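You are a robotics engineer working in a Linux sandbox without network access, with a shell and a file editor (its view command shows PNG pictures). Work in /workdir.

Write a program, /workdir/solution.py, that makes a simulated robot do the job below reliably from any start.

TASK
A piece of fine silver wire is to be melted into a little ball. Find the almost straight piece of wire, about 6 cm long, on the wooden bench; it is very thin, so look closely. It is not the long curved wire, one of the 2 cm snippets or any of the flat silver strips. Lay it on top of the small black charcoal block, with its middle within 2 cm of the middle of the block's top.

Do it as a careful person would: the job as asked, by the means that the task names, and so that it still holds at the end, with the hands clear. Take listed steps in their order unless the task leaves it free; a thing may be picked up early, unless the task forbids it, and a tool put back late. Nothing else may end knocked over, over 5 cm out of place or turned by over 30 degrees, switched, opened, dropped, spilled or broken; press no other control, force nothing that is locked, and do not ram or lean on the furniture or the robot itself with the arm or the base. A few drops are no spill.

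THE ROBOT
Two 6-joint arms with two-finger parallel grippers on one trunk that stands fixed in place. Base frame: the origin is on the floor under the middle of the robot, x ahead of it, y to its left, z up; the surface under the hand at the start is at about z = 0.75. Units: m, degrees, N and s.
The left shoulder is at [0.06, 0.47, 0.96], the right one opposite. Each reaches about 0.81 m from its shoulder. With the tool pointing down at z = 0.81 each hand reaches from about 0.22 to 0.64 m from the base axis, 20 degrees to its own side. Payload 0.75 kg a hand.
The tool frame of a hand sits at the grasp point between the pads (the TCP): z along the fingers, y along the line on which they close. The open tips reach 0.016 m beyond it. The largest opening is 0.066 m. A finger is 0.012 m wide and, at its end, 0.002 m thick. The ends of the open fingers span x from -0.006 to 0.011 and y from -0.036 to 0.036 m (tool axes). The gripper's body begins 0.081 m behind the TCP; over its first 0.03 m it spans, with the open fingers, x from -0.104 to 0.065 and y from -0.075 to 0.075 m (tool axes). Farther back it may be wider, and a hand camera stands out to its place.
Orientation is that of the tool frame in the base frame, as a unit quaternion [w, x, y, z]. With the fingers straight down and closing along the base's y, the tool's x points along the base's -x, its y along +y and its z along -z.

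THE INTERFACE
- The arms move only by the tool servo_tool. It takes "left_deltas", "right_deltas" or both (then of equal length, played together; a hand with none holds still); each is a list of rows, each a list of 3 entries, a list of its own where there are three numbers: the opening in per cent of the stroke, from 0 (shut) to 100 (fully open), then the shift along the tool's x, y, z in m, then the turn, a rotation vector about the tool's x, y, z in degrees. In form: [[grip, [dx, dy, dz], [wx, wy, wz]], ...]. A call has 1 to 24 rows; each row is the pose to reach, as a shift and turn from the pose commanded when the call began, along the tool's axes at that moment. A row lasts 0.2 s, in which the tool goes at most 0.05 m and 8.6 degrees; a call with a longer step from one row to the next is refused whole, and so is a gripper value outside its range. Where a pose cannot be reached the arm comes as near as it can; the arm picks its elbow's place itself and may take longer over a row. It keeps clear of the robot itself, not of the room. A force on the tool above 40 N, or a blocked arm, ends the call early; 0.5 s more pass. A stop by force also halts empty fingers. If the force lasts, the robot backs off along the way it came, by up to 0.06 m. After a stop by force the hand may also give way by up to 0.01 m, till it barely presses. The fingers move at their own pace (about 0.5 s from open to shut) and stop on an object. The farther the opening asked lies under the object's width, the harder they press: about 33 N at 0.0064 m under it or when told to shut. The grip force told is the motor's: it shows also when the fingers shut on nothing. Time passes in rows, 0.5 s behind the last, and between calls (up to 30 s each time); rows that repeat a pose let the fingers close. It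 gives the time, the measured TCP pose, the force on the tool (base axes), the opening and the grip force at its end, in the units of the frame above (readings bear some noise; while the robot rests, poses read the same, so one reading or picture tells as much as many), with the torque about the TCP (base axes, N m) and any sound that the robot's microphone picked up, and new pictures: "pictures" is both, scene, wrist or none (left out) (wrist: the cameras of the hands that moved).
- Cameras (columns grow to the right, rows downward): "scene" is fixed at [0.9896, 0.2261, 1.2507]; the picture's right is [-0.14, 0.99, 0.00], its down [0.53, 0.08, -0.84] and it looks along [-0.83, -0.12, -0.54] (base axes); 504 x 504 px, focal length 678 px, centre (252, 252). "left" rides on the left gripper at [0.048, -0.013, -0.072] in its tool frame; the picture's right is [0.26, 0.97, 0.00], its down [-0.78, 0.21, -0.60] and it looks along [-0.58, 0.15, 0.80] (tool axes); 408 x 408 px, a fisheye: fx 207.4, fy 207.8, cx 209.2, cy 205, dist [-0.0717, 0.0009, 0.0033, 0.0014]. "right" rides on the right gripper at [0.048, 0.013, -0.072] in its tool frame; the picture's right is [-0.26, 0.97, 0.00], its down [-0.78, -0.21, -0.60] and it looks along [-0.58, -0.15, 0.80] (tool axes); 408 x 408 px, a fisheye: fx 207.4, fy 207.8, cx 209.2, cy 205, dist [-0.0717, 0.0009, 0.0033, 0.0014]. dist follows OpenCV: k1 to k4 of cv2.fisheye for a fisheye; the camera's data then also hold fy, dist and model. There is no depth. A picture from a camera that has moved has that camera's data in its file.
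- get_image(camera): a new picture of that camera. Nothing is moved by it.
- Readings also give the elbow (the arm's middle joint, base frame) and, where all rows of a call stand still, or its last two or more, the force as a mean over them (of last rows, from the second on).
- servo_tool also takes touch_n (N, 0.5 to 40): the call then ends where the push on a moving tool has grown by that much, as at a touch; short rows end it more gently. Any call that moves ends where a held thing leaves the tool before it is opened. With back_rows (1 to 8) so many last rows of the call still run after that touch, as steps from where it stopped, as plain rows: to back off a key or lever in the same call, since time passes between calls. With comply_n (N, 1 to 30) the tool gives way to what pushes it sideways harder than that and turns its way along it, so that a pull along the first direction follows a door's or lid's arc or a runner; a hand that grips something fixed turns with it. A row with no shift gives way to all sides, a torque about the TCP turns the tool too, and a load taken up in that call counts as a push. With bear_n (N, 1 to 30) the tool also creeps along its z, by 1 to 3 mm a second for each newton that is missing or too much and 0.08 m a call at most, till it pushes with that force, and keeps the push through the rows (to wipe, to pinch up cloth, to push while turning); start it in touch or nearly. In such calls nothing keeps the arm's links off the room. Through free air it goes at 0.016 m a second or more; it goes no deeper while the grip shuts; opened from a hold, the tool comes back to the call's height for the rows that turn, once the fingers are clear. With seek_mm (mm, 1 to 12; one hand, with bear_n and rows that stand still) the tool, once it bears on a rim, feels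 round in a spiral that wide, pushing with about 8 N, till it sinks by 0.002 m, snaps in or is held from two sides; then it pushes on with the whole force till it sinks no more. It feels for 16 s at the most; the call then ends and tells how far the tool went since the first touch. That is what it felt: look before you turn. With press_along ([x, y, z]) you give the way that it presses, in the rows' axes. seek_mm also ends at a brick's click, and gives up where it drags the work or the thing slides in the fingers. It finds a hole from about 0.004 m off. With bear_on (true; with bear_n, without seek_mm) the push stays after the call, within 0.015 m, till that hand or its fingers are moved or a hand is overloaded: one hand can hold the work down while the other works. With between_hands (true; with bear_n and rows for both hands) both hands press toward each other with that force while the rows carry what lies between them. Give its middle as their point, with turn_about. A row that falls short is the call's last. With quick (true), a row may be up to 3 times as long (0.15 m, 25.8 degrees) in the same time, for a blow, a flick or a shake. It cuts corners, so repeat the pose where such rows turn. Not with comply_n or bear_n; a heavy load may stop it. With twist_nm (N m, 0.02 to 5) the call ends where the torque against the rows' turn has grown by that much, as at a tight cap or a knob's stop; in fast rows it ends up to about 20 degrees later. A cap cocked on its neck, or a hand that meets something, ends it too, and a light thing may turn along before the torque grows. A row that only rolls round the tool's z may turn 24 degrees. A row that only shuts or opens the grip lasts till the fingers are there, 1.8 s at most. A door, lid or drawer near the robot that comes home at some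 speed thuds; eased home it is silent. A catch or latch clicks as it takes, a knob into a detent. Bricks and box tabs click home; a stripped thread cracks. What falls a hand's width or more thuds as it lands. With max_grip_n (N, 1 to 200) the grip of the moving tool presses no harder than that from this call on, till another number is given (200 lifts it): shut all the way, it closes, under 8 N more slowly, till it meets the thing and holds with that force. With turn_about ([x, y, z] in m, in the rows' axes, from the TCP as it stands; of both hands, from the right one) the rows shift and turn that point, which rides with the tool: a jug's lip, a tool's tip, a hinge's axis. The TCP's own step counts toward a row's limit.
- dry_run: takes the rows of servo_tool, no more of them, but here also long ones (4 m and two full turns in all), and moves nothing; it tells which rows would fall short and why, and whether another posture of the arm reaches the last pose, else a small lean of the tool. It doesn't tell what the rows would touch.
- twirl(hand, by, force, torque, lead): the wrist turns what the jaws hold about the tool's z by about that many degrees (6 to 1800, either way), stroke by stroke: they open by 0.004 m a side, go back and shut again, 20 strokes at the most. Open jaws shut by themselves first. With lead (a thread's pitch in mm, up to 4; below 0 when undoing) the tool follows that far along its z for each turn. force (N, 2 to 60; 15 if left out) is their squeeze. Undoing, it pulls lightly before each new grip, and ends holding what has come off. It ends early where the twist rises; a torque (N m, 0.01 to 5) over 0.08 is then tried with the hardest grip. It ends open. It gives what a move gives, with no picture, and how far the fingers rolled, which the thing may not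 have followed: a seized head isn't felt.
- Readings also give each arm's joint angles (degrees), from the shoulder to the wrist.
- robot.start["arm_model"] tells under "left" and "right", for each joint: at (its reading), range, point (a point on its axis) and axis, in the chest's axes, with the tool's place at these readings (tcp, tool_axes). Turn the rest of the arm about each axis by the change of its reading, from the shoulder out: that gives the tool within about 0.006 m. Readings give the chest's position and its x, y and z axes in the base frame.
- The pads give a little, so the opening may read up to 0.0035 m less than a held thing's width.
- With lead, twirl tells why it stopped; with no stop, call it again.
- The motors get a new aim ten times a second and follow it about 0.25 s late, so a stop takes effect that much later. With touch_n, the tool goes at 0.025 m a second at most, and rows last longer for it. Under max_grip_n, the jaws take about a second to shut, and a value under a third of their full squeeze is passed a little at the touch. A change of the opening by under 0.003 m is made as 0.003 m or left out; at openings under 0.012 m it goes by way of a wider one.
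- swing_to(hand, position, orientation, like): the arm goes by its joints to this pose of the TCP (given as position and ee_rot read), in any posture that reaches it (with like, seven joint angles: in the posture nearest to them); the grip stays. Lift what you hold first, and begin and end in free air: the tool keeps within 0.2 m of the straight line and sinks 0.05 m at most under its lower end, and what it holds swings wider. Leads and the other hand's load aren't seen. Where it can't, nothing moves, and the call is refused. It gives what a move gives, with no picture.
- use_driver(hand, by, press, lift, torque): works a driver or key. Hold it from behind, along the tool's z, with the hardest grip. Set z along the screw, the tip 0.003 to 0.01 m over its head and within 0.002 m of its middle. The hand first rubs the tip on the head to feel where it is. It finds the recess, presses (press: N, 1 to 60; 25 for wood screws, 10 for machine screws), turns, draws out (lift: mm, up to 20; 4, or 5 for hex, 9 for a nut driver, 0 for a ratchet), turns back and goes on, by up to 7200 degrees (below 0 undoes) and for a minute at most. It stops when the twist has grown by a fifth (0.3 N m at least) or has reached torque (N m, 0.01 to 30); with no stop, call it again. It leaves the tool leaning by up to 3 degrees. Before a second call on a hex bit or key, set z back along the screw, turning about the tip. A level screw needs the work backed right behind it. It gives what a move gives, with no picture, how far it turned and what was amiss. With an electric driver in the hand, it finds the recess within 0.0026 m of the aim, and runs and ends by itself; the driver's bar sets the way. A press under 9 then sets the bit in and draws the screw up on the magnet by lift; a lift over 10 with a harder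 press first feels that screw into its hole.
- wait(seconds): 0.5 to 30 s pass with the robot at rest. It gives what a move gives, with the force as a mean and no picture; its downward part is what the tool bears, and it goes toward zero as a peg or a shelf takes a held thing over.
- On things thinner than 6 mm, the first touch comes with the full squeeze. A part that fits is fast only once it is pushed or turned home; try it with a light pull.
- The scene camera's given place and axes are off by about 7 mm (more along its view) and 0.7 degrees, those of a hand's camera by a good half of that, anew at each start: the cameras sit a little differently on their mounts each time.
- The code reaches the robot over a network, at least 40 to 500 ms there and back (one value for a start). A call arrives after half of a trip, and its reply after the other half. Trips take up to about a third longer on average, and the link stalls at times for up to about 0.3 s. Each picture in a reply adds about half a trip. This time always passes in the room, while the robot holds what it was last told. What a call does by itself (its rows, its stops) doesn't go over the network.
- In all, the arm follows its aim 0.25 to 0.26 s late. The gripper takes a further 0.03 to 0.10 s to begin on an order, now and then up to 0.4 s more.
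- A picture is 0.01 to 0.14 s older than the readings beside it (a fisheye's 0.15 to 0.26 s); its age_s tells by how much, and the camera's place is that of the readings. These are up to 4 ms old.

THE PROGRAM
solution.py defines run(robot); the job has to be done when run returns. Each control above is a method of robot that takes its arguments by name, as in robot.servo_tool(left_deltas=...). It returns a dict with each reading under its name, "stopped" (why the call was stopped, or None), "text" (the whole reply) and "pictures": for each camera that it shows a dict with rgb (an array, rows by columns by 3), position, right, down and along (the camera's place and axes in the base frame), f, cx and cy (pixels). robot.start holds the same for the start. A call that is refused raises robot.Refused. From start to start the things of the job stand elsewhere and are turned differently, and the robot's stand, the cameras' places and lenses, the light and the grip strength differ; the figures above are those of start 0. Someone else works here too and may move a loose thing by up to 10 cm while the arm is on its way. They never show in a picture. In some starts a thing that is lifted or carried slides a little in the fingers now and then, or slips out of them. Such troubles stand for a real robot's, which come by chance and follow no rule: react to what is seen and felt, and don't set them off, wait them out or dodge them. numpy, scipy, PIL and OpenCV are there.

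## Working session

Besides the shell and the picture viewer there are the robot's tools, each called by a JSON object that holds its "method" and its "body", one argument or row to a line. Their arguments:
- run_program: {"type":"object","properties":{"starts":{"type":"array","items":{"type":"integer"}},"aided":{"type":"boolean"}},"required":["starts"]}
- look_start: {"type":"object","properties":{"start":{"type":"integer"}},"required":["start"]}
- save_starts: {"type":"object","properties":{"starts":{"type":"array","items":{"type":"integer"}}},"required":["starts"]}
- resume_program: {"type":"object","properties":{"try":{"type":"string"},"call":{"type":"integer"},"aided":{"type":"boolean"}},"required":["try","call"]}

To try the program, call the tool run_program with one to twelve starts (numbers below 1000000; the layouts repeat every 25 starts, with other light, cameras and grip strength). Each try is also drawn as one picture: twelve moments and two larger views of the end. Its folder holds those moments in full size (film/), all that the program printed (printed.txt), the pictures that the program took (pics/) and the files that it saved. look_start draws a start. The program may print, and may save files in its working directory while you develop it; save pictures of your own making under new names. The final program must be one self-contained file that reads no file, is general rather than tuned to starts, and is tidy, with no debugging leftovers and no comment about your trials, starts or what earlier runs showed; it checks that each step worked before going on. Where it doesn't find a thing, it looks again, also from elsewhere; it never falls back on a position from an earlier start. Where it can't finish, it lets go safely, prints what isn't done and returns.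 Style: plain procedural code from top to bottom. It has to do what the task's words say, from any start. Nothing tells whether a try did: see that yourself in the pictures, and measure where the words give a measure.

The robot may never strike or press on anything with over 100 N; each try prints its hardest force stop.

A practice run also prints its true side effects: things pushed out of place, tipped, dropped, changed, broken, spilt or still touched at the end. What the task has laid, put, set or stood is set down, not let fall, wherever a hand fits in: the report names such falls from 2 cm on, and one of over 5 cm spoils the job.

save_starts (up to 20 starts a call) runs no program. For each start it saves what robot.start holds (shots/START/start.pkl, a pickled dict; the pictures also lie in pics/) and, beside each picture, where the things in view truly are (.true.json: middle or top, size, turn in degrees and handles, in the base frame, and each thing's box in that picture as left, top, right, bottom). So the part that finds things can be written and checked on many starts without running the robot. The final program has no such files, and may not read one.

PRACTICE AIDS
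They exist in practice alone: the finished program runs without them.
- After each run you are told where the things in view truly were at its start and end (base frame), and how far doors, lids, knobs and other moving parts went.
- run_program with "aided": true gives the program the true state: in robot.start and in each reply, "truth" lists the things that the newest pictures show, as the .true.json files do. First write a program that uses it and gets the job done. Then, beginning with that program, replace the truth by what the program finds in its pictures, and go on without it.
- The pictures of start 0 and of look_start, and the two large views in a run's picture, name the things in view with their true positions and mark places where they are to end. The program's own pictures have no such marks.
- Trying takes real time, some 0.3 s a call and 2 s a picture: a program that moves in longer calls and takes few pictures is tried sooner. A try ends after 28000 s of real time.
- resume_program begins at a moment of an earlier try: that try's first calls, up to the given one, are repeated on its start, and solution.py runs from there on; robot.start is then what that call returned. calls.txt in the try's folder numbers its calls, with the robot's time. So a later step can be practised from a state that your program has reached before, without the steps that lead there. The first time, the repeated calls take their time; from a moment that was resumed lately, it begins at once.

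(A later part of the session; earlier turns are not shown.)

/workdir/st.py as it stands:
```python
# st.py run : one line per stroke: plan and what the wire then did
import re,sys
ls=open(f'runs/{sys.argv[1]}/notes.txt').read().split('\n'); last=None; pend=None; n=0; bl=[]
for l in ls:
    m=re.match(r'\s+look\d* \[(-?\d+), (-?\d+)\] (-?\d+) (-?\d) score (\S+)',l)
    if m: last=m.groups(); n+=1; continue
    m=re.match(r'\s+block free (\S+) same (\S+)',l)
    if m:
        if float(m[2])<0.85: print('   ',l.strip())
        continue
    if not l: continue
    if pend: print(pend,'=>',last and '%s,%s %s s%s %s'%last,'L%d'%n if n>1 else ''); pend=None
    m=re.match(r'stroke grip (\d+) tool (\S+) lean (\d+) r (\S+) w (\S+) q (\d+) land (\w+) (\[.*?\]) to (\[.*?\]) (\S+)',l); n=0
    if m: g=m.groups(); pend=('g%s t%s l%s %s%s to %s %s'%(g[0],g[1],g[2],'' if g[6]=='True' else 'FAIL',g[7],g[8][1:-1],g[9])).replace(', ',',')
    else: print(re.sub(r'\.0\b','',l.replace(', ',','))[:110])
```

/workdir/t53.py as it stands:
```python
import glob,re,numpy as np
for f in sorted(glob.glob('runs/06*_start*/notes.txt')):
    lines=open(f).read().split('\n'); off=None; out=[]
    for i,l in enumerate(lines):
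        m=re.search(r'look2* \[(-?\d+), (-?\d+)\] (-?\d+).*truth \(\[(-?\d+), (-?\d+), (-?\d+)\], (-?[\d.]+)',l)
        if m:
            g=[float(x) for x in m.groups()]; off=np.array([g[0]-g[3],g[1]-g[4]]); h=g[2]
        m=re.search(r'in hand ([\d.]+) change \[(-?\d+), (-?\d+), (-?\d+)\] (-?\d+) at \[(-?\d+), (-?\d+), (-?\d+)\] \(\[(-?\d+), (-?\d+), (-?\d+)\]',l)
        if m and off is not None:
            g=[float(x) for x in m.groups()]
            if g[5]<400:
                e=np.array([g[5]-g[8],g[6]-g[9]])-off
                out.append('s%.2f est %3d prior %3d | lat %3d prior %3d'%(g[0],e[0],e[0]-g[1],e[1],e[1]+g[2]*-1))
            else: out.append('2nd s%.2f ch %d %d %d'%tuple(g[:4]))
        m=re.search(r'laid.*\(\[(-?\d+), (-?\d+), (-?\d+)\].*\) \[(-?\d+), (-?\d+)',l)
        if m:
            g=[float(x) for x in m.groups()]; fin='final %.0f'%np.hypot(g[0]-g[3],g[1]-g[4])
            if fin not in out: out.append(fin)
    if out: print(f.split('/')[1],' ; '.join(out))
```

{"method": "run_program", "body": {
  "starts": [212,213,214,215,216,217,218,219,220,221,222,223],
  "aided": true
}}

```text
start 212: the program ran to its end; ended at 448 s after 248 calls; force stops 0; side effects: none; picture: runs/068_start212/film.png
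truly, at the start (base frame, m): short silver wire middle [0.406, 0.024, 0.751], turned -89.0 degrees; charcoal block middle [0.457, 0.107, 0.76], turned -120.0 degrees; torch igniter button middle [0.585, -0.025, 0.897], slid to -0.0 (shut 0.0, open 0.005); torch gas knob middle [0.585, -0.05, 0.875], turned to 0.0 degrees (shut 0.0, open 120.0); brass tweezers middle [0.44, 0.271, 0.755], turned 46.0 degrees; soldering pick middle [0.434, 0.227, 0.754], turned 43.0 degrees; long silver offcut middle [0.38, 0.281, 0.75], turned -90.0 degrees; short silver offcut middle [0.394, 0.278, 0.75], turned -90.0 degrees; first silver bezel strip bend middle [0.336, 0.236, 0.75], turned to 0.0 degrees (shut 0.0, open 80.0); second silver bezel strip bend middle [0.345, 0.22, 0.75], turned to 0.0 degrees (shut 0.0, open 80.0); third silver bezel strip bend middle [0.352, 0.204, 0.751], turned to 0.0 degrees (shut 0.0, open 80.0); silver bezel strip middle [0.328, 0.254, 0.751], turned -90.0 degrees; fourth silver bezel strip bend middle [0.358, 0.191, 0.752], turned to 0.0 degrees (shut 0.0, open 80.0); brass tweezers arm middle [0.439, 0.277, 0.755], turned to -0.0 degrees (shut 0.0, open 4.0); steel bench block middle [0.35, -0.25, 0.76], turned -86.0 degrees; narrow silver ring middle [0.515, -0.13, 0.756], turned -90.0 degrees
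truly, at the end (base frame, m): short silver wire middle [0.457, 0.107, 0.771], turned 35.0 degrees; charcoal block middle [0.457, 0.107, 0.76], turned -120.0 degrees; torch igniter button middle [0.585, -0.025, 0.897], slid to -0.0 (shut 0.0, open 0.005); second long silver wire bend middle [0.413, 0.08, 0.75], turned to 0.0 degrees (shut 0.0, open 80.0); torch gas knob middle [0.585, -0.05, 0.875], turned to 0.0 degrees (shut 0.0, open 120.0); first long silver wire bend middle [0.417, 0.115, 0.75], turned to 0.0 degrees (shut 0.0, open 80.0); thin silver offcut middle [0.447, 0.136, 0.75], turned -90.0 degrees; long silver wire middle [0.404, 0.147, 0.75], turned -92.0 degrees; white stone middle [0.47, 0.163, 0.751], turned -90.0 degrees; blue stone middle [0.469, 0.165, 0.751], turned -90.0 degrees; red stone middle [0.475, 0.164, 0.752], turned -60.0 degrees; silver star plate middle [0.47, 0.165, 0.75], turned -90.0 degrees; butane blowtorch middle [0.585, -0.009, 0.821], turned -90.0 degrees; silver star plate middle [0.464, 0.193, 0.75], turned -90.0 degrees; soldering pick middle [0.434, 0.227, 0.754], turned 43.0 degrees; fourth silver bezel strip bend middle [0.358, 0.191, 0.752], turned to 0.0 degrees (shut 0.0, open 80.0)
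truly, parts that move: torch igniter button slides from 0 (shut) to 5 (open) mm: -0 at the start, -0 to -0 on the way, -0 at the end; torch gas knob turns from 0 (shut) to 120 (open) degrees: 0 at the start, 0 to 0 on the way, 0 at the end; first silver bezel strip bend turns from 0 (shut) to 80 (open) degrees: 0 at the start, 0 to 0 on the way, 0 at the end; second silver bezel strip bend turns from 0 (shut) to 80 (open) degrees: 0 at the start, 0 to 0 on the way, 0 at the end; third silver bezel strip bend turns from 0 (shut) to 80 (open) degrees: 0 at the start, 0 to 0 on the way, 0 at the end; fourth silver bezel strip bend turns from 0 (shut) to 80 (open) degrees: 0 at the start, 0 to 0 on the way, 0 at the end; brass tweezers arm turns from 0 (shut) to 4 (open) degrees: -0 at the start, -0 to -0 on the way, -0 at the end; third hand jaw turns from 0 (shut) to 10 (open) degrees: -0 at the start, -0 to -0 on the way, -0 at the end
Done: the wire lies on the charcoal block.

start 213: the program ran to its end; ended at 288 s after 166 calls; force stops 0; side effects: none; picture: runs/068_start213/film.png
truly, at the start (base frame, m): short silver wire middle [0.422, 0.091, 0.75], turned -90.0 degrees; charcoal block middle [0.629, 0.174, 0.76], turned -11.0 degrees; silver bezel strip middle [0.378, 0.254, 0.751], turned -90.0 degrees; long silver offcut middle [0.43, 0.281, 0.75], turned -90.0 degrees; short silver offcut middle [0.444, 0.278, 0.75], turned -90.0 degrees; first silver bezel strip bend middle [0.386, 0.236, 0.75], turned to 0.0 degrees (shut 0.0, open 80.0); torch igniter button middle [0.635, -0.025, 0.897], slid to -0.0 (shut 0.0, open 0.005); second silver bezel strip bend middle [0.395, 0.22, 0.75], turned to 0.0 degrees (shut 0.0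, open 80.0); steel bench block middle [0.4, -0.25, 0.76], turned -86.0 degrees; brass tweezers middle [0.49, 0.271, 0.755], turned 46.0 degrees; brass tweezers arm middle [0.489, 0.277, 0.755], turned to -0.0 degrees (shut 0.0, open 4.0); torch gas knob middle [0.635, -0.05, 0.875], turned to 0.0 degrees (shut 0.0, open 120.0); third silver bezel strip bend middle [0.402, 0.204, 0.751], turned to 0.0 degrees (shut 0.0, open 80.0); fourth silver bezel strip bend middle [0.408, 0.191, 0.752], turned to 0.0 degrees (shut 0.0, open 80.0); soldering block middle [0.458, 0.506, 0.786], turned -69.0 degrees; soldering pick middle [0.484, 0.227, 0.754], turned 43.0 degrees
truly, at the end (base frame, m): short silver wire middle [0.63, 0.171, 0.77], turned -161.0 degrees; charcoal block middle [0.629, 0.174, 0.76], turned -11.0 degrees; lilac case lid middle [0.778, 0.147, 0.822], turned to -0.0 degrees (shut 0.0, open 105.0); third hand swivel middle [0.66, 0.321, 0.818], turned to 0.0 degrees (shut -80.0, open 80.0); third hand arm middle [0.64, 0.351, 0.818], turned to 0.0 degrees (shut -25.0, open 50.0); lilac case middle [0.778, 0.147, 0.784], turned -90.0 degrees; steel heat shield middle [0.761, 0.295, 0.785], turned -90.0 degrees; third hand stand middle [0.66, 0.322, 0.781], turned -90.0 degrees; silver star plate middle [0.536, 0.226, 0.75], turned -90.0 degrees; butane blowtorch middle [0.635, -0.009, 0.821], turned -90.0 degrees; silver star plate middle [0.52, 0.165, 0.75], turned -90.0 degrees; silver star plate middle [0.514, 0.194, 0.75], turned -90.0 degrees; thin silver offcut middle [0.497, 0.136, 0.75], turned -90.0 degrees; soldering pick middle [0.484, 0.227, 0.754], turned 43.0 degrees; brass tweezers arm middle [0.489, 0.277, 0.755], turned to -0.0 degrees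 (shut 0.0, open 4.0); brass tweezers middle [0.49, 0.271, 0.755], turned 46.0 degrees
truly, parts that move: first silver bezel strip bend turns from 0 (shut) to 80 (open) degrees: 0 at the start, 0 to 0 on the way, 0 at the end; torch igniter button slides from 0 (shut) to 5 (open) mm: -0 at the start, -0 to -0 on the way, -0 at the end; second silver bezel strip bend turns from 0 (shut) to 80 (open) degrees: 0 at the start, 0 to 0 on the way, 0 at the end; brass tweezers arm turns from 0 (shut) to 4 (open) degrees: -0 at the start, -0 to -0 on the way, -0 at the end; torch gas knob turns from 0 (shut) to 120 (open) degrees: 0 at the start, 0 to 0 on the way, 0 at the end; third silver bezel strip bend turns from 0 (shut) to 80 (open) degrees: 0 at the start, 0 to 0 on the way, 0 at the end; fourth silver bezel strip bend turns from 0 (shut) to 80 (open) degrees: 0 at the start, 0 to 0 on the way, 0 at the end; third hand jaw turns from 0 (shut) to 10 (open) degrees: -0 at the start, -0 to -0 on the way, -0 at the end
Done: the wire lies on the charcoal block.

start 214: the program ran to its end; ended at 303 s after 148 calls; force stops 0; side effects: none; picture: runs/068_start214/film.png
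truly, at the start (base frame, m): short silver wire middle [0.356, 0.11, 0.75], turned -90.0 degrees; charcoal block middle [0.557, 0.162, 0.76], turned -11.0 degrees; fourth silver bezel strip bend middle [0.358, 0.141, 0.752], turned to 0.0 degrees (shut 0.0, open 80.0); soldering block middle [0.408, 0.456, 0.786], turned -69.0 degrees; third silver bezel strip bend middle [0.352, 0.154, 0.751], turned to 0.0 degrees (shut 0.0, open 80.0); thin silver offcut middle [0.447, 0.086, 0.75], turned -90.0 degrees; second silver bezel strip bend middle [0.345, 0.17, 0.75], turned to 0.0 degrees (shut 0.0, open 80.0); third hand jaw middle [0.58, 0.339, 0.826], turned to -0.0 degrees (shut 0.0, open 10.0); first silver bezel strip bend middle [0.336, 0.186, 0.75], turned to 0.0 degrees (shut 0.0, open 80.0); soldering board middle [0.451, 0.465, 0.771], turned -90.0 degrees; soldering pick middle [0.434, 0.177, 0.754], turned 43.0 degrees; long silver offcut middle [0.38, 0.231, 0.75], turned -90.0 degrees; silver bezel strip middle [0.328, 0.204, 0.751], turned -90.0 degrees; short silver offcut middle [0.394, 0.228, 0.75], turned -90.0 degrees; wire rack middle [0.443, 0.477, 0.757], turned -90.0 degrees; silver star plate middle [0.47, 0.115, 0.75], turned -90.0 degrees
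truly, at the end (base frame, m): short silver wire middle [0.559, 0.159, 0.77], turned 158.0 degrees; charcoal block middle [0.556, 0.162, 0.76], turned -11.0 degrees; third hand swivel middle [0.61, 0.271, 0.818], turned to 0.0 degrees (shut -80.0, open 80.0); third hand arm middle [0.59, 0.301, 0.818], turned to 0.0 degrees (shut -25.0, open 50.0); lilac case lid middle [0.728, 0.097, 0.822], turned to -0.0 degrees (shut 0.0, open 105.0); third hand jaw middle [0.58, 0.339, 0.826], turned to -0.0 degrees (shut 0.0, open 10.0); third hand stand middle [0.61, 0.272, 0.781], turned -90.0 degrees; steel heat shield middle [0.711, 0.245, 0.785], turned -90.0 degrees; silver star plate middle [0.486, 0.176, 0.75], turned -90.0 degrees; lilac case middle [0.728, 0.097, 0.784], turned -90.0 degrees; silver star plate middle [0.464, 0.144, 0.75], turned -90.0 degrees; silver star plate middle [0.47, 0.115, 0.75], turned -90.0 degrees; brass tweezers arm middle [0.439, 0.227, 0.755], turned to -0.0 degrees (shut 0.0, open 4.0); thin silver offcut middle [0.447, 0.086, 0.75], turned -90.0 degrees; brass tweezers middle [0.44, 0.221, 0.755], turned 46.0 degrees; soldering pick middle [0.434, 0.177, 0.754], turned 43.0 degrees
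truly, parts that move: fourth silver bezel strip bend turns from 0 (shut) to 80 (open) degrees: 0 at the start, 0 to 0 on the way, 0 at the end; third silver bezel strip bend turns from 0 (shut) to 80 (open) degrees: 0 at the start, 0 to 0 on the way, 0 at the end; second silver bezel strip bend turns from 0 (shut) to 80 (open) degrees: 0 at the start, 0 to 0 on the way, 0 at the end; third hand jaw turns from 0 (shut) to 10 (open) degrees: -0 at the start, -0 to -0 on the way, -0 at the end; first silver bezel strip bend turns from 0 (shut) to 80 (open) degrees: 0 at the start, 0 to 0 on the way, 0 at the end; brass tweezers arm turns from 0 (shut) to 4 (open) degrees: -0 at the start, -0 to -0 on the way, -0 at the end; third hand arm turns from -25 (shut) to 50 (open) degrees: 0 at the start, 0 to 0 on the way, 0 at the end; torch igniter button slides from 0 (shut) to 5 (open) mm: -0 at the start, -0 to -0 on the way, -0 at the end
Done: the wire lies on the charcoal block.

start 215: the program ran to its end; ended at 281 s after 159 calls; force stops 0; side effects: none; picture: runs/068_start215/film.png
truly, at the start (base frame, m): short silver wire middle [0.374, 0.092, 0.75], turned -90.0 degrees; charcoal block middle [0.486, 0.152, 0.76], turned -33.0 degrees; silver bezel strip middle [0.328, 0.304, 0.751], turned -90.0 degrees; long silver offcut middle [0.38, 0.331, 0.75], turned -90.0 degrees; first silver bezel strip bend middle [0.336, 0.286, 0.75], turned to 0.0 degrees (shut 0.0, open 80.0); short silver offcut middle [0.394, 0.328, 0.75], turned -90.0 degrees; second silver bezel strip bend middle [0.345, 0.27, 0.75], turned to 0.0 degrees (shut 0.0, open 80.0); brass tweezers middle [0.44, 0.321, 0.755], turned 46.0 degrees; third silver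 bezel strip bend middle [0.352, 0.254, 0.751], turned to 0.0 degrees (shut 0.0, open 80.0); brass tweezers arm middle [0.439, 0.327, 0.755], turned to -0.0 degrees (shut 0.0, open 4.0); fourth silver bezel strip bend middle [0.358, 0.241, 0.752], turned to 0.0 degrees (shut 0.0, open 80.0); soldering pick middle [0.434, 0.277, 0.754], turned 43.0 degrees; torch igniter button middle [0.585, 0.025, 0.897], slid to -0.0 (shut 0.0, open 0.005); torch gas knob middle [0.585, 0.0, 0.875], turned to 0.0 degrees (shut 0.0, open 120.0); purple stone middle [0.466, 0.242, 0.752], turned -90.0 degrees; silver star plate middle [0.464, 0.243, 0.75], turned -90.0 degrees
truly, at the end (base frame, m): short silver wire middle [0.49, 0.149, 0.77], turned 129.0 degrees; charcoal block middle [0.486, 0.152, 0.76], turned -33.0 degrees; butane blowtorch middle [0.585, 0.041, 0.821], turned -90.0 degrees; red stone middle [0.475, 0.214, 0.752], turned -60.0 degrees; thin silver offcut middle [0.447, 0.186, 0.75], turned -90.0 degrees; white stone middle [0.47, 0.213, 0.751], turned -90.0 degrees; silver star plate middle [0.47, 0.215, 0.75], turned -90.0 degrees; blue stone middle [0.469, 0.215, 0.751], turned -90.0 degrees; opal stone middle [0.468, 0.237, 0.751], turned -90.0 degrees; purple stone middle [0.466, 0.242, 0.752], turned -90.0 degrees; silver star plate middle [0.464, 0.243, 0.75], turned -90.0 degrees; opal stone middle [0.468, 0.248, 0.751], turned -90.0 degrees; green stone middle [0.467, 0.251, 0.751], turned -90.0 degrees; white stone middle [0.49, 0.269, 0.751], turned -90.0 degrees; pink stone middle [0.489, 0.275, 0.752], turned -90.0 degrees; silver star plate middle [0.487, 0.276, 0.75], turned -90.0 degrees
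truly, parts that move: first silver bezel strip bend turns from 0 (shut) to 80 (open) degrees: 0 at the start, 0 to 0 on the way, 0 at the end; second silver bezel strip bend turns from 0 (shut) to 80 (open) degrees: 0 at the start, 0 to 0 on the way, 0 at the end; third silver bezel strip bend turns from 0 (shut) to 80 (open) degrees: 0 at the start, 0 to 0 on the way, 0 at the end; brass tweezers arm turns from 0 (shut) to 4 (open) degrees: -0 at the start, -0 to -0 on the way, -0 at the end; fourth silver bezel strip bend turns from 0 (shut) to 80 (open) degrees: 0 at the start, 0 to 0 on the way, 0 at the end; torch igniter button slides from 0 (shut) to 5 (open) mm: -0 at the start, -0 to -0 on the way, -0 at the end; torch gas knob turns from 0 (shut) to 120 (open) degrees: 0 at the start, 0 to 0 on the way, 0 at the end; first long silver wire bend turns from 0 (shut) to 80 (open) degrees: -0 at the start, -0 to -0 on the way, -0 at the end
Done: the wire lies on the charcoal block.

start 216: the program ran to its end; ended at 291 s after 165 calls; force stops 0; side effects: none; picture: runs/068_start216/film.png
truly, at the start (base frame, m): short silver wire middle [0.296, 0.211, 0.75], turned -90.0 degrees; charcoal block middle [0.511, 0.17, 0.76], turned -50.0 degrees; long silver offcut middle [0.38, 0.331, 0.75], turned -90.0 degrees; short silver offcut middle [0.394, 0.328, 0.75], turned -90.0 degrees; silver bezel strip middle [0.328, 0.304, 0.751], turned -90.0 degrees; first silver bezel strip bend middle [0.336, 0.286, 0.75], turned to 0.0 degrees (shut 0.0, open 80.0); brass tweezers middle [0.44, 0.321, 0.755], turned 46.0 degrees; brass tweezers arm middle [0.439, 0.327, 0.755], turned to -0.0 degrees (shut 0.0, open 4.0); second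 silver bezel strip bend middle [0.345, 0.27, 0.75], turned to 0.0 degrees (shut 0.0, open 80.0); third silver bezel strip bend middle [0.352, 0.254, 0.751], turned to 0.0 degrees (shut 0.0, open 80.0); soldering pick middle [0.434, 0.277, 0.754], turned 43.0 degrees; fourth silver bezel strip bend middle [0.358, 0.241, 0.752], turned to 0.0 degrees (shut 0.0, open 80.0); silver star plate middle [0.487, 0.276, 0.75], turned -90.0 degrees; silver star plate middle [0.464, 0.243, 0.75], turned -90.0 degrees; soldering block middle [0.409, 0.556, 0.786], turned -69.0 degrees; third hand jaw middle [0.58, 0.439, 0.826], turned to -0.0 degrees (shut 0.0, open 10.0)
truly, at the end (base frame, m): short silver wire middle [0.513, 0.165, 0.77], turned 113.0 degrees; charcoal block middle [0.509, 0.169, 0.76], turned -51.0 degrees; torch igniter button middle [0.585, 0.025, 0.897], slid to -0.0 (shut 0.0, open 0.005); torch gas knob middle [0.585, 0.0, 0.875], turned to 0.0 degrees (shut 0.0, open 120.0); butane blowtorch middle [0.585, 0.041, 0.821], turned -90.0 degrees; silver star plate middle [0.47, 0.215, 0.75], turned -90.0 degrees; thin silver offcut middle [0.447, 0.186, 0.75], turned -90.0 degrees; lilac case lid middle [0.728, 0.196, 0.822], turned to -0.0 degrees (shut 0.0, open 105.0); silver star plate middle [0.464, 0.243, 0.75], turned -90.0 degrees; second long silver wire bend middle [0.415, 0.129, 0.75], turned to -0.0 degrees (shut 0.0, open 80.0); silver star plate middle [0.487, 0.276, 0.75], turned -90.0 degrees; third long silver wire bend middle [0.394, 0.1, 0.75], turned to -0.0 degrees (shut 0.0, open 80.0); soldering pick middle [0.434, 0.277, 0.754], turned 43.0 degrees; lilac case middle [0.729, 0.196, 0.784], turned -90.0 degrees; brass tweezers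 middle [0.44, 0.321, 0.755], turned 46.0 degrees; fourth silver bezel strip bend middle [0.358, 0.241, 0.752], turned to 0.0 degrees (shut 0.0, open 80.0)
truly, parts that move: first silver bezel strip bend turns from 0 (shut) to 80 (open) degrees: 0 at the start, 0 to 0 on the way, 0 at the end; brass tweezers arm turns from 0 (shut) to 4 (open) degrees: -0 at the start, -0 to -0 on the way, -0 at the end; second silver bezel strip bend turns from 0 (shut) to 80 (open) degrees: 0 at the start, 0 to 0 on the way, 0 at the end; third silver bezel strip bend turns from 0 (shut) to 80 (open) degrees: 0 at the start, 0 to 0 on the way, 0 at the end; fourth silver bezel strip bend turns from 0 (shut) to 80 (open) degrees: 0 at the start, 0 to 0 on the way, 0 at the end; third hand jaw turns from 0 (shut) to 10 (open) degrees: -0 at the start, -0 to -0 on the way, -0 at the end; torch igniter button slides from 0 (shut) to 5 (open) mm: -0 at the start, -0 to -0 on the way, -0 at the end; torch gas knob turns from 0 (shut) to 120 (open) degrees: 0 at the start, 0 to 0 on the way, 0 at the end
Done: the wire lies on the charcoal block.

start 217: the program ran to its end; ended at 366 s after 222 calls; force stops 0; side effects: none; picture: runs/068_start217/film.png
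truly, at the start (base frame, m): short silver wire middle [0.393, 0.03, 0.751], turned -90.0 degrees; charcoal block middle [0.614, 0.194, 0.76], turned 53.0 degrees; torch igniter button middle [0.585, -0.025, 0.897], slid to -0.0 (shut 0.0, open 0.005); torch gas knob middle [0.585, -0.05, 0.875], turned to 0.0 degrees (shut 0.0, open 120.0); steel bench block middle [0.35, -0.25, 0.76], turned -86.0 degrees; narrow silver ring middle [0.515, -0.13, 0.756], turned -90.0 degrees; blackened silver ring middle [0.51, -0.162, 0.757], turned -90.0 degrees; fourth silver bezel strip bend middle [0.358, 0.191, 0.752], turned to 0.0 degrees (shut 0.0, open 80.0); third silver bezel strip bend middle [0.352, 0.204, 0.751], turned to 0.0 degrees (shut 0.0, open 80.0); second silver bezel strip bend middle [0.345, 0.22, 0.75], turned to 0.0 degrees (shut 0.0, open 80.0); first silver bezel strip bend middle [0.336, 0.236, 0.75], turned to 0.0 degrees (shut 0.0, open 80.0); butane blowtorch middle [0.585, -0.009, 0.821], turned -90.0 degrees; soldering pick middle [0.434, 0.227, 0.754], turned 43.0 degrees; silver bezel strip middle [0.328, 0.254, 0.751], turned -90.0 degrees; brass tweezers middle [0.44, 0.271, 0.755], turned 46.0 degrees; long silver offcut middle [0.38, 0.281, 0.75], turned -90.0 degrees
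truly, at the end (base frame, m): short silver wire middle [0.622, 0.194, 0.77], turned -99.0 degrees; charcoal block middle [0.614, 0.194, 0.76], turned 53.0 degrees; third hand swivel middle [0.61, 0.321, 0.818], turned to 0.0 degrees (shut -80.0, open 80.0); third hand arm middle [0.59, 0.351, 0.818], turned to 0.0 degrees (shut -25.0, open 50.0); lilac case lid middle [0.728, 0.147, 0.822], turned to -0.0 degrees (shut 0.0, open 105.0); third hand jaw middle [0.58, 0.389, 0.826], turned to -0.0 degrees (shut 0.0, open 10.0); third hand stand middle [0.61, 0.322, 0.781], turned -90.0 degrees; steel heat shield middle [0.711, 0.295, 0.785], turned -90.0 degrees; pink stone middle [0.489, 0.225, 0.752], turned -90.0 degrees; lilac case middle [0.728, 0.147, 0.784], turned -90.0 degrees; silver star plate middle [0.486, 0.226, 0.75], turned -90.0 degrees; opal stone middle [0.468, 0.198, 0.751], turned -90.0 degrees; purple stone middle [0.466, 0.193, 0.752], turned -90.0 degrees; silver star plate middle [0.464, 0.194, 0.75], turned -90.0 degrees; silver star plate middle [0.47, 0.165, 0.75], turned -90.0 degrees; brass tweezers arm middle [0.439, 0.277, 0.755], turned to -0.0 degrees (shut 0.0, open 4.0)
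truly, parts that move: torch igniter button slides from 0 (shut) to 5 (open) mm: -0 at the start, -0 to -0 on the way, -0 at the end; torch gas knob turns from 0 (shut) to 120 (open) degrees: 0 at the start, 0 to 0 on the way, 0 at the end; fourth silver bezel strip bend turns from 0 (shut) to 80 (open) degrees: 0 at the start, 0 to 0 on the way, 0 at the end; third silver bezel strip bend turns from 0 (shut) to 80 (open) degrees: 0 at the start, 0 to 0 on the way, 0 at the end; second silver bezel strip bend turns from 0 (shut) to 80 (open) degrees: 0 at the start, 0 to 0 on the way, 0 at the end; first silver bezel strip bend turns from 0 (shut) to 80 (open) degrees: 0 at the start, 0 to 0 on the way, 0 at the end; brass tweezers arm turns from 0 (shut) to 4 (open) degrees: -0 at the start, -0 to -0 on the way, -0 at the end; third hand jaw turns from 0 (shut) to 10 (open) degrees: -0 at the start, -0 to -0 on the way, -0 at the end
Done: the wire lies on the charcoal block.

start 218: the program ran to its end; ended at 401 s after 193 calls; force stops 0; side effects: none; picture: runs/068_start218/film.png
truly, at the start (base frame, m): charcoal block middle [0.62, 0.153, 0.76], turned -93.0 degrees; soldering pick middle [0.434, 0.277, 0.754], turned 43.0 degrees; brass tweezers middle [0.44, 0.321, 0.755], turned 46.0 degrees; fourth silver bezel strip bend middle [0.358, 0.241, 0.752], turned to 0.0 degrees (shut 0.0, open 80.0); third silver bezel strip bend middle [0.352, 0.254, 0.751], turned to 0.0 degrees (shut 0.0, open 80.0); second silver bezel strip bend middle [0.345, 0.27, 0.75], turned to 0.0 degrees (shut 0.0, open 80.0); short silver offcut middle [0.394, 0.328, 0.75], turned -90.0 degrees; brass tweezers arm middle [0.439, 0.327, 0.755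], turned to -0.0 degrees (shut 0.0, open 4.0); first silver bezel strip bend middle [0.336, 0.286, 0.75], turned to 0.0 degrees (shut 0.0, open 80.0); long silver offcut middle [0.38, 0.331, 0.75], turned -90.0 degrees; silver bezel strip middle [0.328, 0.304, 0.751], turned -90.0 degrees; silver star plate middle [0.464, 0.243, 0.75], turned -90.0 degrees; steel bench block middle [0.35, -0.2, 0.76], turned -86.0 degrees; silver star plate middle [0.487, 0.276, 0.75], turned -90.0 degrees; blackened silver ring middle [0.51, -0.112, 0.757], turned -90.0 degrees; silver star plate middle [0.47, 0.215, 0.75], turned -90.0 degrees
truly, at the end (base frame, m): short silver wire middle [0.624, 0.154, 0.77], turned 103.0 degrees; charcoal block middle [0.62, 0.153, 0.76], turned -93.0 degrees; torch igniter button middle [0.585, 0.025, 0.897], slid to -0.0 (shut 0.0, open 0.005); torch gas knob middle [0.585, 0.0, 0.875], turned to 0.0 degrees (shut 0.0, open 120.0); butane blowtorch middle [0.585, 0.041, 0.821], turned -90.0 degrees; lilac case lid middle [0.728, 0.196, 0.822], turned to -0.0 degrees (shut 0.0, open 105.0); lilac case middle [0.729, 0.196, 0.784], turned -90.0 degrees; silver star plate middle [0.47, 0.215, 0.75], turned -90.0 degrees; silver star plate middle [0.464, 0.243, 0.75], turned -90.0 degrees; silver star plate middle [0.487, 0.276, 0.75], turned -90.0 degrees; third hand swivel middle [0.61, 0.371, 0.818], turned to 0.0 degrees (shut -80.0, open 80.0); wide silver ring middle [0.56, -0.08, 0.76], turned -90.0 degrees; steel heat shield middle [0.712, 0.345, 0.785], turned -90.0 degrees; narrow silver ring middle [0.515, -0.08, 0.756], turned -90.0 degrees; soldering pick middle [0.434, 0.277, 0.754], turned 43.0 degrees; butane can middle [0.77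, -0.1, 0.833], turned -90.0 degrees
truly, parts that move: fourth silver bezel strip bend turns from 0 (shut) to 80 (open) degrees: 0 at the start, 0 to 0 on the way, 0 at the end; third silver bezel strip bend turns from 0 (shut) to 80 (open) degrees: 0 at the start, 0 to 0 on the way, 0 at the end; second silver bezel strip bend turns from 0 (shut) to 80 (open) degrees: 0 at the start, 0 to 0 on the way, 0 at the end; brass tweezers arm turns from 0 (shut) to 4 (open) degrees: -0 at the start, -0 to -0 on the way, -0 at the end; first silver bezel strip bend turns from 0 (shut) to 80 (open) degrees: 0 at the start, 0 to 0 on the way, 0 at the end; third hand arm turns from -25 (shut) to 50 (open) degrees: 0 at the start, 0 to 0 on the way, 0 at the end; third hand jaw turns from 0 (shut) to 10 (open) degrees: -0 at the start, -0 to -0 on the way, -0 at the end; torch igniter button slides from 0 (shut) to 5 (open) mm: -0 at the start, -0 to -0 on the way, -0 at the end
Done: the wire lies on the charcoal block.

start 219: the program ran to its end; ended at 304 s after 150 calls; force stops 0; side effects: none; picture: runs/068_start219/film.png
truly, at the start (base frame, m): charcoal block middle [0.534, 0.103, 0.76], turned -106.0 degrees; first silver bezel strip bend middle [0.386, 0.236, 0.75], turned to 0.0 degrees (shut 0.0, open 80.0); second silver bezel strip bend middle [0.395, 0.22, 0.75], turned to 0.0 degrees (shut 0.0, open 80.0); silver bezel strip middle [0.378, 0.254, 0.751], turned -90.0 degrees; third silver bezel strip bend middle [0.402, 0.204, 0.751], turned to 0.0 degrees (shut 0.0, open 80.0); fourth silver bezel strip bend middle [0.408, 0.191, 0.752], turned to 0.0 degrees (shut 0.0, open 80.0); steel bench block middle [0.4, -0.25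, 0.76], turned -86.0 degrees; long silver offcut middle [0.43, 0.281, 0.75], turned -90.0 degrees; soldering pick middle [0.484, 0.227, 0.754], turned 43.0 degrees; short silver offcut middle [0.444, 0.278, 0.75], turned -90.0 degrees; brass tweezers middle [0.49, 0.271, 0.755], turned 46.0 degrees; brass tweezers arm middle [0.489, 0.277, 0.755], turned to -0.0 degrees (shut 0.0, open 4.0); torch igniter button middle [0.635, -0.025, 0.897], slid to -0.0 (shut 0.0, open 0.005); torch gas knob middle [0.635, -0.05, 0.875], turned to 0.0 degrees (shut 0.0, open 120.0); narrow silver ring middle [0.565, -0.13, 0.756], turned -90.0 degrees; silver star plate middle [0.514, 0.194, 0.75], turned -90.0 degrees
truly, at the end (base frame, m): short silver wire middle [0.536, 0.105, 0.77], turned 54.0 degrees; charcoal block middle [0.534, 0.103, 0.76], turned -106.0 degrees; torch igniter button middle [0.635, -0.025, 0.897], slid to -0.0 (shut 0.0, open 0.005); torch gas knob middle [0.635, -0.05, 0.875], turned to 0.0 degrees (shut 0.0, open 120.0); butane blowtorch middle [0.635, -0.009, 0.821], turned -90.0 degrees; second long silver wire bend middle [0.465, 0.079, 0.75], turned to -0.0 degrees (shut 0.0, open 80.0); thin silver offcut middle [0.497, 0.136, 0.75], turned -90.0 degrees; first long silver wire bend middle [0.467, 0.114, 0.75], turned to -0.0 degrees (shut 0.0, open 80.0); white stone middle [0.52, 0.163, 0.751], turned -90.0 degrees; red stone middle [0.525, 0.164, 0.752], turned -60.0 degrees; blue stone middle [0.518, 0.165, 0.751], turned -90.0 degrees; silver star plate middle [0.52, 0.165, 0.75], turned -90.0 degrees; long silver wire middle [0.453, 0.146, 0.75], turned -90.0 degrees; silver star plate middle [0.514, 0.194, 0.75], turned -90.0 degrees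; soldering pick middle [0.484, 0.227, 0.754], turned 43.0 degrees; silver star plate middle [0.536, 0.226, 0.75], turned -90.0 degrees
truly, parts that move: first silver bezel strip bend turns from 0 (shut) to 80 (open) degrees: 0 at the start, 0 to 0 on the way, 0 at the end; second silver bezel strip bend turns from 0 (shut) to 80 (open) degrees: 0 at the start, 0 to 0 on the way, 0 at the end; third silver bezel strip bend turns from 0 (shut) to 80 (open) degrees: 0 at the start, 0 to 0 on the way, 0 at the end; fourth silver bezel strip bend turns from 0 (shut) to 80 (open) degrees: 0 at the start, 0 to 0 on the way, 0 at the end; brass tweezers arm turns from 0 (shut) to 4 (open) degrees: -0 at the start, -0 to -0 on the way, -0 at the end; torch igniter button slides from 0 (shut) to 5 (open) mm: -0 at the start, -0 to -0 on the way, -0 at the end; torch gas knob turns from 0 (shut) to 120 (open) degrees: 0 at the start, 0 to 0 on the way, 0 at the end; third hand arm turns from -25 (shut) to 50 (open) degrees: 0 at the start, 0 to 0 on the way, 0 at the end
Done: the wire lies on the charcoal block.

start 220: the program ran to its end; ended at 483 s after 279 calls; force stops 0; side effects: none; picture: runs/068_start220/film.png
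truly, at the start (base frame, m): charcoal block middle [0.558, 0.109, 0.76], turned -81.0 degrees; fourth silver bezel strip bend middle [0.358, 0.191, 0.752], turned to 0.0 degrees (shut 0.0, open 80.0); third silver bezel strip bend middle [0.352, 0.204, 0.751], turned to 0.0 degrees (shut 0.0, open 80.0); soldering pick middle [0.434, 0.227, 0.754], turned 43.0 degrees; second silver bezel strip bend middle [0.345, 0.22, 0.75], turned to 0.0 degrees (shut 0.0, open 80.0); first silver bezel strip bend middle [0.336, 0.236, 0.75], turned to 0.0 degrees (shut 0.0, open 80.0); thin silver offcut middle [0.447, 0.136, 0.75], turned -90.0 degrees; purple stone middle [0.466, 0.192, 0.752], turned -90.0 degrees; brass tweezers middle [0.44, 0.271, 0.755], turned 46.0 degrees; silver star plate middle [0.464, 0.193, 0.75], turned -90.0 degrees; silver bezel strip middle [0.328, 0.254, 0.751], turned -90.0 degrees; silver star plate middle [0.47, 0.165, 0.75], turned -90.0 degrees; short silver offcut middle [0.394, 0.278, 0.75], turned -90.0 degrees; long silver offcut middle [0.38, 0.281, 0.75], turned -90.0 degrees; brass tweezers arm middle [0.439, 0.277, 0.755], turned to -0.0 degrees (shut 0.0, open 4.0); silver star plate middle [0.487, 0.226, 0.75], turned -90.0 degrees
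truly, at the end (base frame, m): short silver wire middle [0.56, 0.108, 0.77], turned -109.0 degrees; charcoal block middle [0.558, 0.109, 0.76], turned -81.0 degrees; torch igniter button middle [0.585, -0.025, 0.897], slid to -0.0 (shut 0.0, open 0.005); torch gas knob middle [0.585, -0.05, 0.875], turned to 0.0 degrees (shut 0.0, open 120.0); butane blowtorch middle [0.585, -0.009, 0.821], turned -90.0 degrees; lilac case lid middle [0.728, 0.146, 0.822], turned to -0.0 degrees (shut 0.0, open 105.0); silver star plate middle [0.47, 0.165, 0.75], turned -90.0 degrees; thin silver offcut middle [0.447, 0.136, 0.75], turned -90.0 degrees; purple stone middle [0.466, 0.192, 0.752], turned -90.0 degrees; second long silver wire bend middle [0.415, 0.079, 0.75], turned to -0.0 degrees (shut 0.0, open 80.0); silver star plate middle [0.464, 0.193, 0.75], turned -90.0 degrees; silver star plate middle [0.487, 0.226, 0.75], turned -90.0 degrees; lilac case middle [0.729, 0.146, 0.784], turned -90.0 degrees; third long silver wire bend middle [0.394, 0.05, 0.75], turned to -0.0 degrees (shut 0.0, open 80.0); soldering pick middle [0.434, 0.227, 0.754], turned 43.0 degrees; wide silver ring middle [0.56, -0.13, 0.76], turned -90.0 degrees
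truly, parts that move: fourth silver bezel strip bend turns from 0 (shut) to 80 (open) degrees: 0 at the start, 0 to 0 on the way, 0 at the end; third silver bezel strip bend turns from 0 (shut) to 80 (open) degrees: 0 at the start, 0 to 0 on the way, 0 at the end; second silver bezel strip bend turns from 0 (shut) to 80 (open) degrees: 0 at the start, 0 to 0 on the way, 0 at the end; first silver bezel strip bend turns from 0 (shut) to 80 (open) degrees: 0 at the start, 0 to 0 on the way, 0 at the end; brass tweezers arm turns from 0 (shut) to 4 (open) degrees: -0 at the start, -0 to -0 on the way, -0 at the end; third hand jaw turns from 0 (shut) to 10 (open) degrees: -0 at the start, -0 to -0 on the way, -0 at the end; torch igniter button slides from 0 (shut) to 5 (open) mm: -0 at the start, -0 to -0 on the way, -0 at the end; torch gas knob turns from 0 (shut) to 120 (open) degrees: 0 at the start, 0 to 0 on the way, 0 at the end
Done: the wire lies on the charcoal block.

start 221: the program ran to its end; ended at 293 s after 161 calls; force stops 0; side effects: none; picture: runs/068_start221/film.png
truly, at the start (base frame, m): short silver wire middle [0.319, 0.15, 0.75], turned -90.0 degrees; charcoal block middle [0.496, 0.111, 0.76], turned 43.0 degrees; third hand jaw middle [0.58, 0.439, 0.826], turned to -0.0 degrees (shut 0.0, open 10.0); third hand arm middle [0.59, 0.401, 0.818], turned to 0.0 degrees (shut -25.0, open 50.0); third hand swivel middle [0.61, 0.371, 0.818], turned to 0.0 degrees (shut -80.0, open 80.0); brass tweezers arm middle [0.439, 0.327, 0.755], turned to -0.0 degrees (shut 0.0, open 4.0); brass tweezers middle [0.44, 0.321, 0.755], turned 46.0 degrees; short silver offcut middle [0.394, 0.328, 0.75], turned -90.0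 degrees; long silver offcut middle [0.38, 0.331, 0.75], turned -90.0 degrees; silver star plate middle [0.487, 0.276, 0.75], turned -90.0 degrees; soldering pick middle [0.434, 0.277, 0.754], turned 43.0 degrees; purple stone middle [0.466, 0.242, 0.752], turned -90.0 degrees; silver star plate middle [0.464, 0.243, 0.75], turned -90.0 degrees; third hand stand middle [0.611, 0.372, 0.781], turned -90.0 degrees; silver bezel strip middle [0.328, 0.304, 0.751], turned -90.0 degrees; first silver bezel strip bend middle [0.336, 0.286, 0.75], turned to 0.0 degrees (shut 0.0, open 80.0)
truly, at the end (base frame, m): short silver wire middle [0.497, 0.109, 0.77], turned -180.0 degrees; charcoal block middle [0.496, 0.111, 0.76], turned 43.0 degrees; torch igniter button middle [0.585, 0.025, 0.897], slid to -0.0 (shut 0.0, open 0.005); butane blowtorch middle [0.585, 0.041, 0.821], turned -90.0 degrees; thin silver offcut middle [0.447, 0.186, 0.75], turned -90.0 degrees; silver star plate middle [0.47, 0.215, 0.75], turned -90.0 degrees; second long silver wire bend middle [0.415, 0.129, 0.75], turned to -0.0 degrees (shut 0.0, open 80.0); first long silver wire bend middle [0.418, 0.164, 0.75], turned to -0.0 degrees (shut 0.0, open 80.0); purple stone middle [0.466, 0.242, 0.752], turned -90.0 degrees; silver star plate middle [0.464, 0.243, 0.75], turned -90.0 degrees; third long silver wire bend middle [0.394, 0.1, 0.75], turned to -0.0 degrees (shut 0.0, open 80.0); long silver wire middle [0.403, 0.196, 0.75], turned -90.0 degrees; lilac case lid middle [0.728, 0.196, 0.822], turned to -0.0 degrees (shut 0.0, open 105.0); silver star plate middle [0.487, 0.276, 0.75], turned -90.0 degrees; soldering pick middle [0.434, 0.277, 0.754], turned 43.0 degrees; fourth silver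 bezel strip bend middle [0.358, 0.241, 0.752], turned to 0.0 degrees (shut 0.0, open 80.0)
truly, parts that move: third hand jaw turns from 0 (shut) to 10 (open) degrees: -0 at the start, -0 to -0 on the way, -0 at the end; third hand arm turns from -25 (shut) to 50 (open) degrees: 0 at the start, 0 to 0 on the way, 0 at the end; third hand swivel turns from -80 (shut) to 80 (open) degrees: 0 at the start, 0 to 0 on the way, 0 at the end; brass tweezers arm turns from 0 (shut) to 4 (open) degrees: -0 at the start, -0 to -0 on the way, -0 at the end; first silver bezel strip bend turns from 0 (shut) to 80 (open) degrees: 0 at the start, 0 to 0 on the way, 0 at the end; second silver bezel strip bend turns from 0 (shut) to 80 (open) degrees: 0 at the start, 0 to 0 on the way, 0 at the end; torch igniter button slides from 0 (shut) to 5 (open) mm: -0 at the start, -0 to -0 on the way, -0 at the end; torch gas knob turns from 0 (shut) to 120 (open) degrees: 0 at the start, 0 to 0 on the way, 0 at the end
Done: the wire lies on the charcoal block.

start 222: the program ran to its end; ended at 844 s after 478 calls; force stops 1, the hardest at 40 N; side effects: wire short on the floor; wire short was dropped, not set down; picture: runs/068_start222/film.png
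truly, at the start (base frame, m): charcoal block middle [0.458, 0.131, 0.76], turned -42.0 degrees; third hand jaw middle [0.58, 0.439, 0.826], turned to -0.0 degrees (shut 0.0, open 10.0); third hand arm middle [0.59, 0.401, 0.818], turned to 0.0 degrees (shut -25.0, open 50.0); brass tweezers arm middle [0.439, 0.327, 0.755], turned to -0.0 degrees (shut 0.0, open 4.0); brass tweezers middle [0.44, 0.321, 0.755], turned 46.0 degrees; short silver offcut middle [0.394, 0.328, 0.75], turned -90.0 degrees; long silver offcut middle [0.38, 0.331, 0.75], turned -90.0 degrees; third hand swivel middle [0.61, 0.371, 0.818], turned to 0.0 degrees (shut -80.0, open 80.0); soldering pick middle [0.434, 0.277, 0.754], turned 43.0 degrees; silver bezel strip middle [0.328, 0.304, 0.751], turned -90.0 degrees; first silver bezel strip bend middle [0.336, 0.286, 0.75], turned to 0.0 degrees (shut 0.0, open 80.0); second silver bezel strip bend middle [0.345, 0.27, 0.75], turned to 0.0 degrees (shut 0.0, open 80.0); soldering block middle [0.409, 0.556, 0.786], turned -69.0 degrees; silver star plate middle [0.487, 0.276, 0.75], turned -90.0 degrees; third silver bezel strip bend middle [0.352, 0.254, 0.751], turned to 0.0 degrees (shut 0.0, open 80.0); fourth silver bezel strip bend middle [0.358, 0.241, 0.752], turned to 0.0 degrees (shut 0.0, open 80.0)
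truly, at the end (base frame, m): charcoal block middle [0.458, 0.131, 0.76], turned -42.0 degrees; third hand swivel middle [0.61, 0.371, 0.818], turned to 0.0 degrees (shut -80.0, open 80.0); third hand arm middle [0.59, 0.401, 0.818], turned to 0.0 degrees (shut -25.0, open 50.0); lilac case lid middle [0.73, 0.196, 0.822], turned to -0.0 degrees (shut 0.0, open 105.0); third hand jaw middle [0.58, 0.439, 0.826], turned to -0.0 degrees (shut 0.0, open 10.0); white stone middle [0.49, 0.269, 0.751], turned -90.0 degrees; pink stone middle [0.489, 0.275, 0.752], turned -90.0 degrees; white stone middle [0.49, 0.28, 0.751], turned -90.0 degrees; third hand stand middle [0.611, 0.372, 0.781], turned -90.0 degrees; silver star plate middle [0.487, 0.276, 0.75], turned -90.0 degrees; silver star plate middle [0.464, 0.243, 0.75], turned -90.0 degrees; silver star plate middle [0.47, 0.215, 0.75], turned -90.0 degrees; steel heat shield middle [0.712, 0.345, 0.785], turned -90.0 degrees; torch igniter button middle [0.585, 0.025, 0.897], slid to -0.0 (shut 0.0, open 0.005); lilac case middle [0.731, 0.196, 0.784], turned -90.0 degrees; brass tweezers arm middle [0.439, 0.327, 0.755], turned to -0.0 degrees (shut 0.0, open 4.0)
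truly, parts that move: third hand jaw turns from 0 (shut) to 10 (open) degrees: -0 at the start, -0 to -0 on the way, -0 at the end; third hand arm turns from -25 (shut) to 50 (open) degrees: 0 at the start, 0 to 0 on the way, 0 at the end; brass tweezers arm turns from 0 (shut) to 4 (open) degrees: -0 at the start, -0 to -0 on the way, -0 at the end; third hand swivel turns from -80 (shut) to 80 (open) degrees: 0 at the start, 0 to 0 on the way, 0 at the end; first silver bezel strip bend turns from 0 (shut) to 80 (open) degrees: 0 at the start, 0 to 0 on the way, 0 at the end; second silver bezel strip bend turns from 0 (shut) to 80 (open) degrees: 0 at the start, 0 to 0 on the way, 0 at the end; third silver bezel strip bend turns from 0 (shut) to 80 (open) degrees: 0 at the start, 0 to 0 on the way, 0 at the end; fourth silver bezel strip bend turns from 0 (shut) to 80 (open) degrees: 0 at the start, 0 to 0 on the way, 0 at the end
Not done: the wire is not seen to lie on the block; the short wire and the block were not both found on the bench

start 223: the program ran to its end; ended at 284 s after 144 calls; force stops 0; side effects: none; picture: runs/068_start223/film.png
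truly, at the start (base frame, m): short silver wire middle [0.381, 0.089, 0.75], turned -90.0 degrees; charcoal block middle [0.593, 0.112, 0.76], turned -93.0 degrees; steel bench block middle [0.4, -0.25, 0.76], turned -86.0 degrees; silver bezel strip middle [0.378, 0.254, 0.751], turned -90.0 degrees; long silver offcut middle [0.43, 0.281, 0.75], turned -90.0 degrees; short silver offcut middle [0.444, 0.278, 0.75], turned -90.0 degrees; first silver bezel strip bend middle [0.386, 0.236, 0.75], turned to 0.0 degrees (shut 0.0, open 80.0); second silver bezel strip bend middle [0.395, 0.219, 0.75], turned to 0.0 degrees (shut 0.0, open 80.0); brass tweezers middle [0.49, 0.271, 0.755], turned 46.0 degrees; brass tweezers arm middle [0.489, 0.277, 0.755], turned to -0.0 degrees (shut 0.0, open 4.0); third silver bezel strip bend middle [0.402, 0.204, 0.751], turned to 0.0 degrees (shut 0.0, open 80.0); fourth silver bezel strip bend middle [0.408, 0.191, 0.752], turned to 0.0 degrees (shut 0.0, open 80.0); soldering pick middle [0.484, 0.227, 0.754], turned 43.0 degrees; torch igniter button middle [0.635, -0.025, 0.897], slid to -0.0 (shut 0.0, open 0.005); torch gas knob middle [0.635, -0.05, 0.875], turned to 0.0 degrees (shut 0.0, open 120.0); soldering block middle [0.459, 0.506, 0.786], turned -69.0 degrees
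truly, at the end (base frame, m): short silver wire middle [0.601, 0.113, 0.77], turned 119.0 degrees; charcoal block middle [0.593, 0.112, 0.76], turned -93.0 degrees; butane blowtorch middle [0.635, -0.009, 0.821], turned -90.0 degrees; silver star plate middle [0.52, 0.165, 0.75], turned -90.0 degrees; thin silver offcut middle [0.497, 0.136, 0.75], turned -90.0 degrees; lilac case lid middle [0.778, 0.146, 0.822], turned to -0.0 degrees (shut 0.0, open 105.0); second long silver wire bend middle [0.465, 0.079, 0.75], turned to -0.0 degrees (shut 0.0, open 80.0); first long silver wire bend middle [0.468, 0.114, 0.75], turned to -0.0 degrees (shut 0.0, open 80.0); silver star plate middle [0.514, 0.193, 0.75], turned -90.0 degrees; third long silver wire bend middle [0.444, 0.05, 0.75], turned to -0.0 degrees (shut 0.0, open 80.0); silver star plate middle [0.537, 0.226, 0.75], turned -90.0 degrees; lilac case middle [0.779, 0.146, 0.784], turned -90.0 degrees; soldering pick middle [0.484, 0.227, 0.754], turned 43.0 degrees; wide silver ring middle [0.61, -0.13, 0.76], turned -90.0 degrees; brass tweezers middle [0.49, 0.271, 0.755], turned 46.0 degrees; fourth silver bezel strip bend middle [0.408, 0.191, 0.752], turned to 0.0 degrees (shut 0.0, open 80.0)
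truly, parts that move: first silver bezel strip bend turns from 0 (shut) to 80 (open) degrees: 0 at the start, 0 to 0 on the way, 0 at the end; second silver bezel strip bend turns from 0 (shut) to 80 (open) degrees: 0 at the start, 0 to 0 on the way, 0 at the end; brass tweezers arm turns from 0 (shut) to 4 (open) degrees: -0 at the start, -0 to -0 on the way, -0 at the end; third silver bezel strip bend turns from 0 (shut) to 80 (open) degrees: 0 at the start, 0 to 0 on the way, 0 at the end; fourth silver bezel strip bend turns from 0 (shut) to 80 (open) degrees: 0 at the start, 0 to 0 on the way, 0 at the end; torch igniter button slides from 0 (shut) to 5 (open) mm: -0 at the start, -0 to -0 on the way, -0 at the end; torch gas knob turns from 0 (shut) to 120 (open) degrees: 0 at the start, 0 to 0 on the way, 0 at the end; third hand jaw turns from 0 (shut) to 10 (open) degrees: -0 at the start, -0 to -0 on the way, -0 at the end
Done: the wire lies on the charcoal block.
```

```bash
cd /workdir; cp -r src src_bak068; python3 st.py 068_start222; grep -nE "pinch|gripped|in hand|down|loose|did not" runs/068_start222/notes.txt | cut -c1-170; python3 t53.py | grep ^068
```

```text
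tips [ 3.5  2.6 15.5] 0.5
survey 8 block [469,129,750] -40 0.58 torch 15 [[600,25]] [595,78] edge 257
guesses 0.95[522,208] 0.49[596,141] 0.41[381,-19] 0.38[645,-4]
    block free 0.09 same 0.53
g52 t24 l1 [1,0,2] to 534,196 -69 => 534,196 -71 s1 0.89 
    block free 0.15 same 0.14
g52 t19 l0 [1,0,2] to 538,191 -88 => 536,196 -81 s1 0.88 
g52 t9 l1 [1,1,3] to 535,153 -98 => 534,155 -91 s1 0.68 
g0 t0 l0 [1,1,4] to 535,163 -91 => 532,159 -98 s-1 0.65 
    block free 0.13 same -0.02
g52 t172 l2 [1,2,3] to 535,134 -102 => 538,138 -103 s-1 0.61 L2
g0 t-13 l9 [2,3,3] to 532,120 -103 => 538,138 -103 s-1 0.61 
STOPPED 139 stopped in row 7 (left hand): the force on the tool passed its limit a
    block free 0.11 same 0.54
g52 t166 l3 [1,1,3] to 525,107 -105 => 526,110 -105 s-1 0.59 
    block free 0.38 same -0.08
g0 t165 l16 [1,0,3] to 514,77 -105 => 517,81 -105 s-1 0.51 L3
    block free 0.40 same -0.03
g0 t173 l33 FAIL[2,4,11] to 504,47 -105 => 517,81 -106 s-1 0.46 L2
    block free 0.42 same 0.03
g0 t172 l32 FAIL[0,2,8] to 504,47 -106 => 517,81 -106 s-1 0.50 L2
    block free 0.41 same -0.13
g0 t172 l32 FAIL[0,5,11] to 504,47 -106 => 517,81 -107 s-1 0.41 L4
g52 t163 l18 [0,1,4] to 501,85 -107 => 504,107 -118 s1 0.16 L4
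survey 8 block [468,129,750] -40 0.57 torch 27 [[600,25]] [618,70] edge 257
guesses 0.60[517,81] 0.47[387,330] 0.47[381,-19] 0.43[596,139]
survey 8 block [469,130,750] -40 0.56 torch 18 [[601,26]] [598,79] edge 257
guesses 0.48[387,334] 0.41[381,-19] 0.40[596,140] 0.40[401,327]
survey 8 block [468,129,750] -40 0.62 torch 21 [[600,25]] [600,78] edge 257
guesses 0.39[528,112] 0.39[528,-61] 0.34[627,177] 0.34[596,257]
Not done: the short wire and the block were not both found on the bench
068_start212 s0.72 est   1 prior   1 | lat   0 prior   2 ; 2nd s0.56 ch -1 0 -5 ; final 0
068_start213 s0.59 est   0 prior  -1 | lat  -2 prior   2 ; 2nd s0.41 ch -2 -2 -7 ; final 3
068_start214 s0.67 est   0 prior   0 | lat   0 prior   7 ; 2nd s0.37 ch -1 1 -6 ; final 4
068_start215 s0.70 est   1 prior   1 | lat   0 prior   3 ; 2nd s0.54 ch -2 -3 -6 ; final 5
068_start216 s0.62 est   0 prior   0 | lat   0 prior   7 ; 2nd s0.31 ch -2 0 -7 ; final 6
068_start217 s0.73 est   0 prior   0 | lat  -1 prior  -2 ; 2nd s0.54 ch -1 -1 -6 ; final 8
068_start218 s0.68 est   0 prior   0 | lat   0 prior   0 ; 2nd s0.29 ch -10 -16 -11 ; final 4
068_start219 s0.79 est  -1 prior  -1 | lat  -1 prior   4 ; 2nd s0.36 ch -1 0 -4 ; final 3
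068_start220 s0.77 est   0 prior   0 | lat  -3 prior  -6 ; 2nd s0.44 ch -1 0 -4 ; final 2
068_start221 s0.72 est   0 prior   0 | lat   0 prior  -2 ; 2nd s0.60 ch -2 0 -6 ; final 2
068_start223 s0.57 est  -1 prior  -1 | lat   1 prior   8 ; 2nd s0.25 ch -9 -13 -10 ; final 8
```

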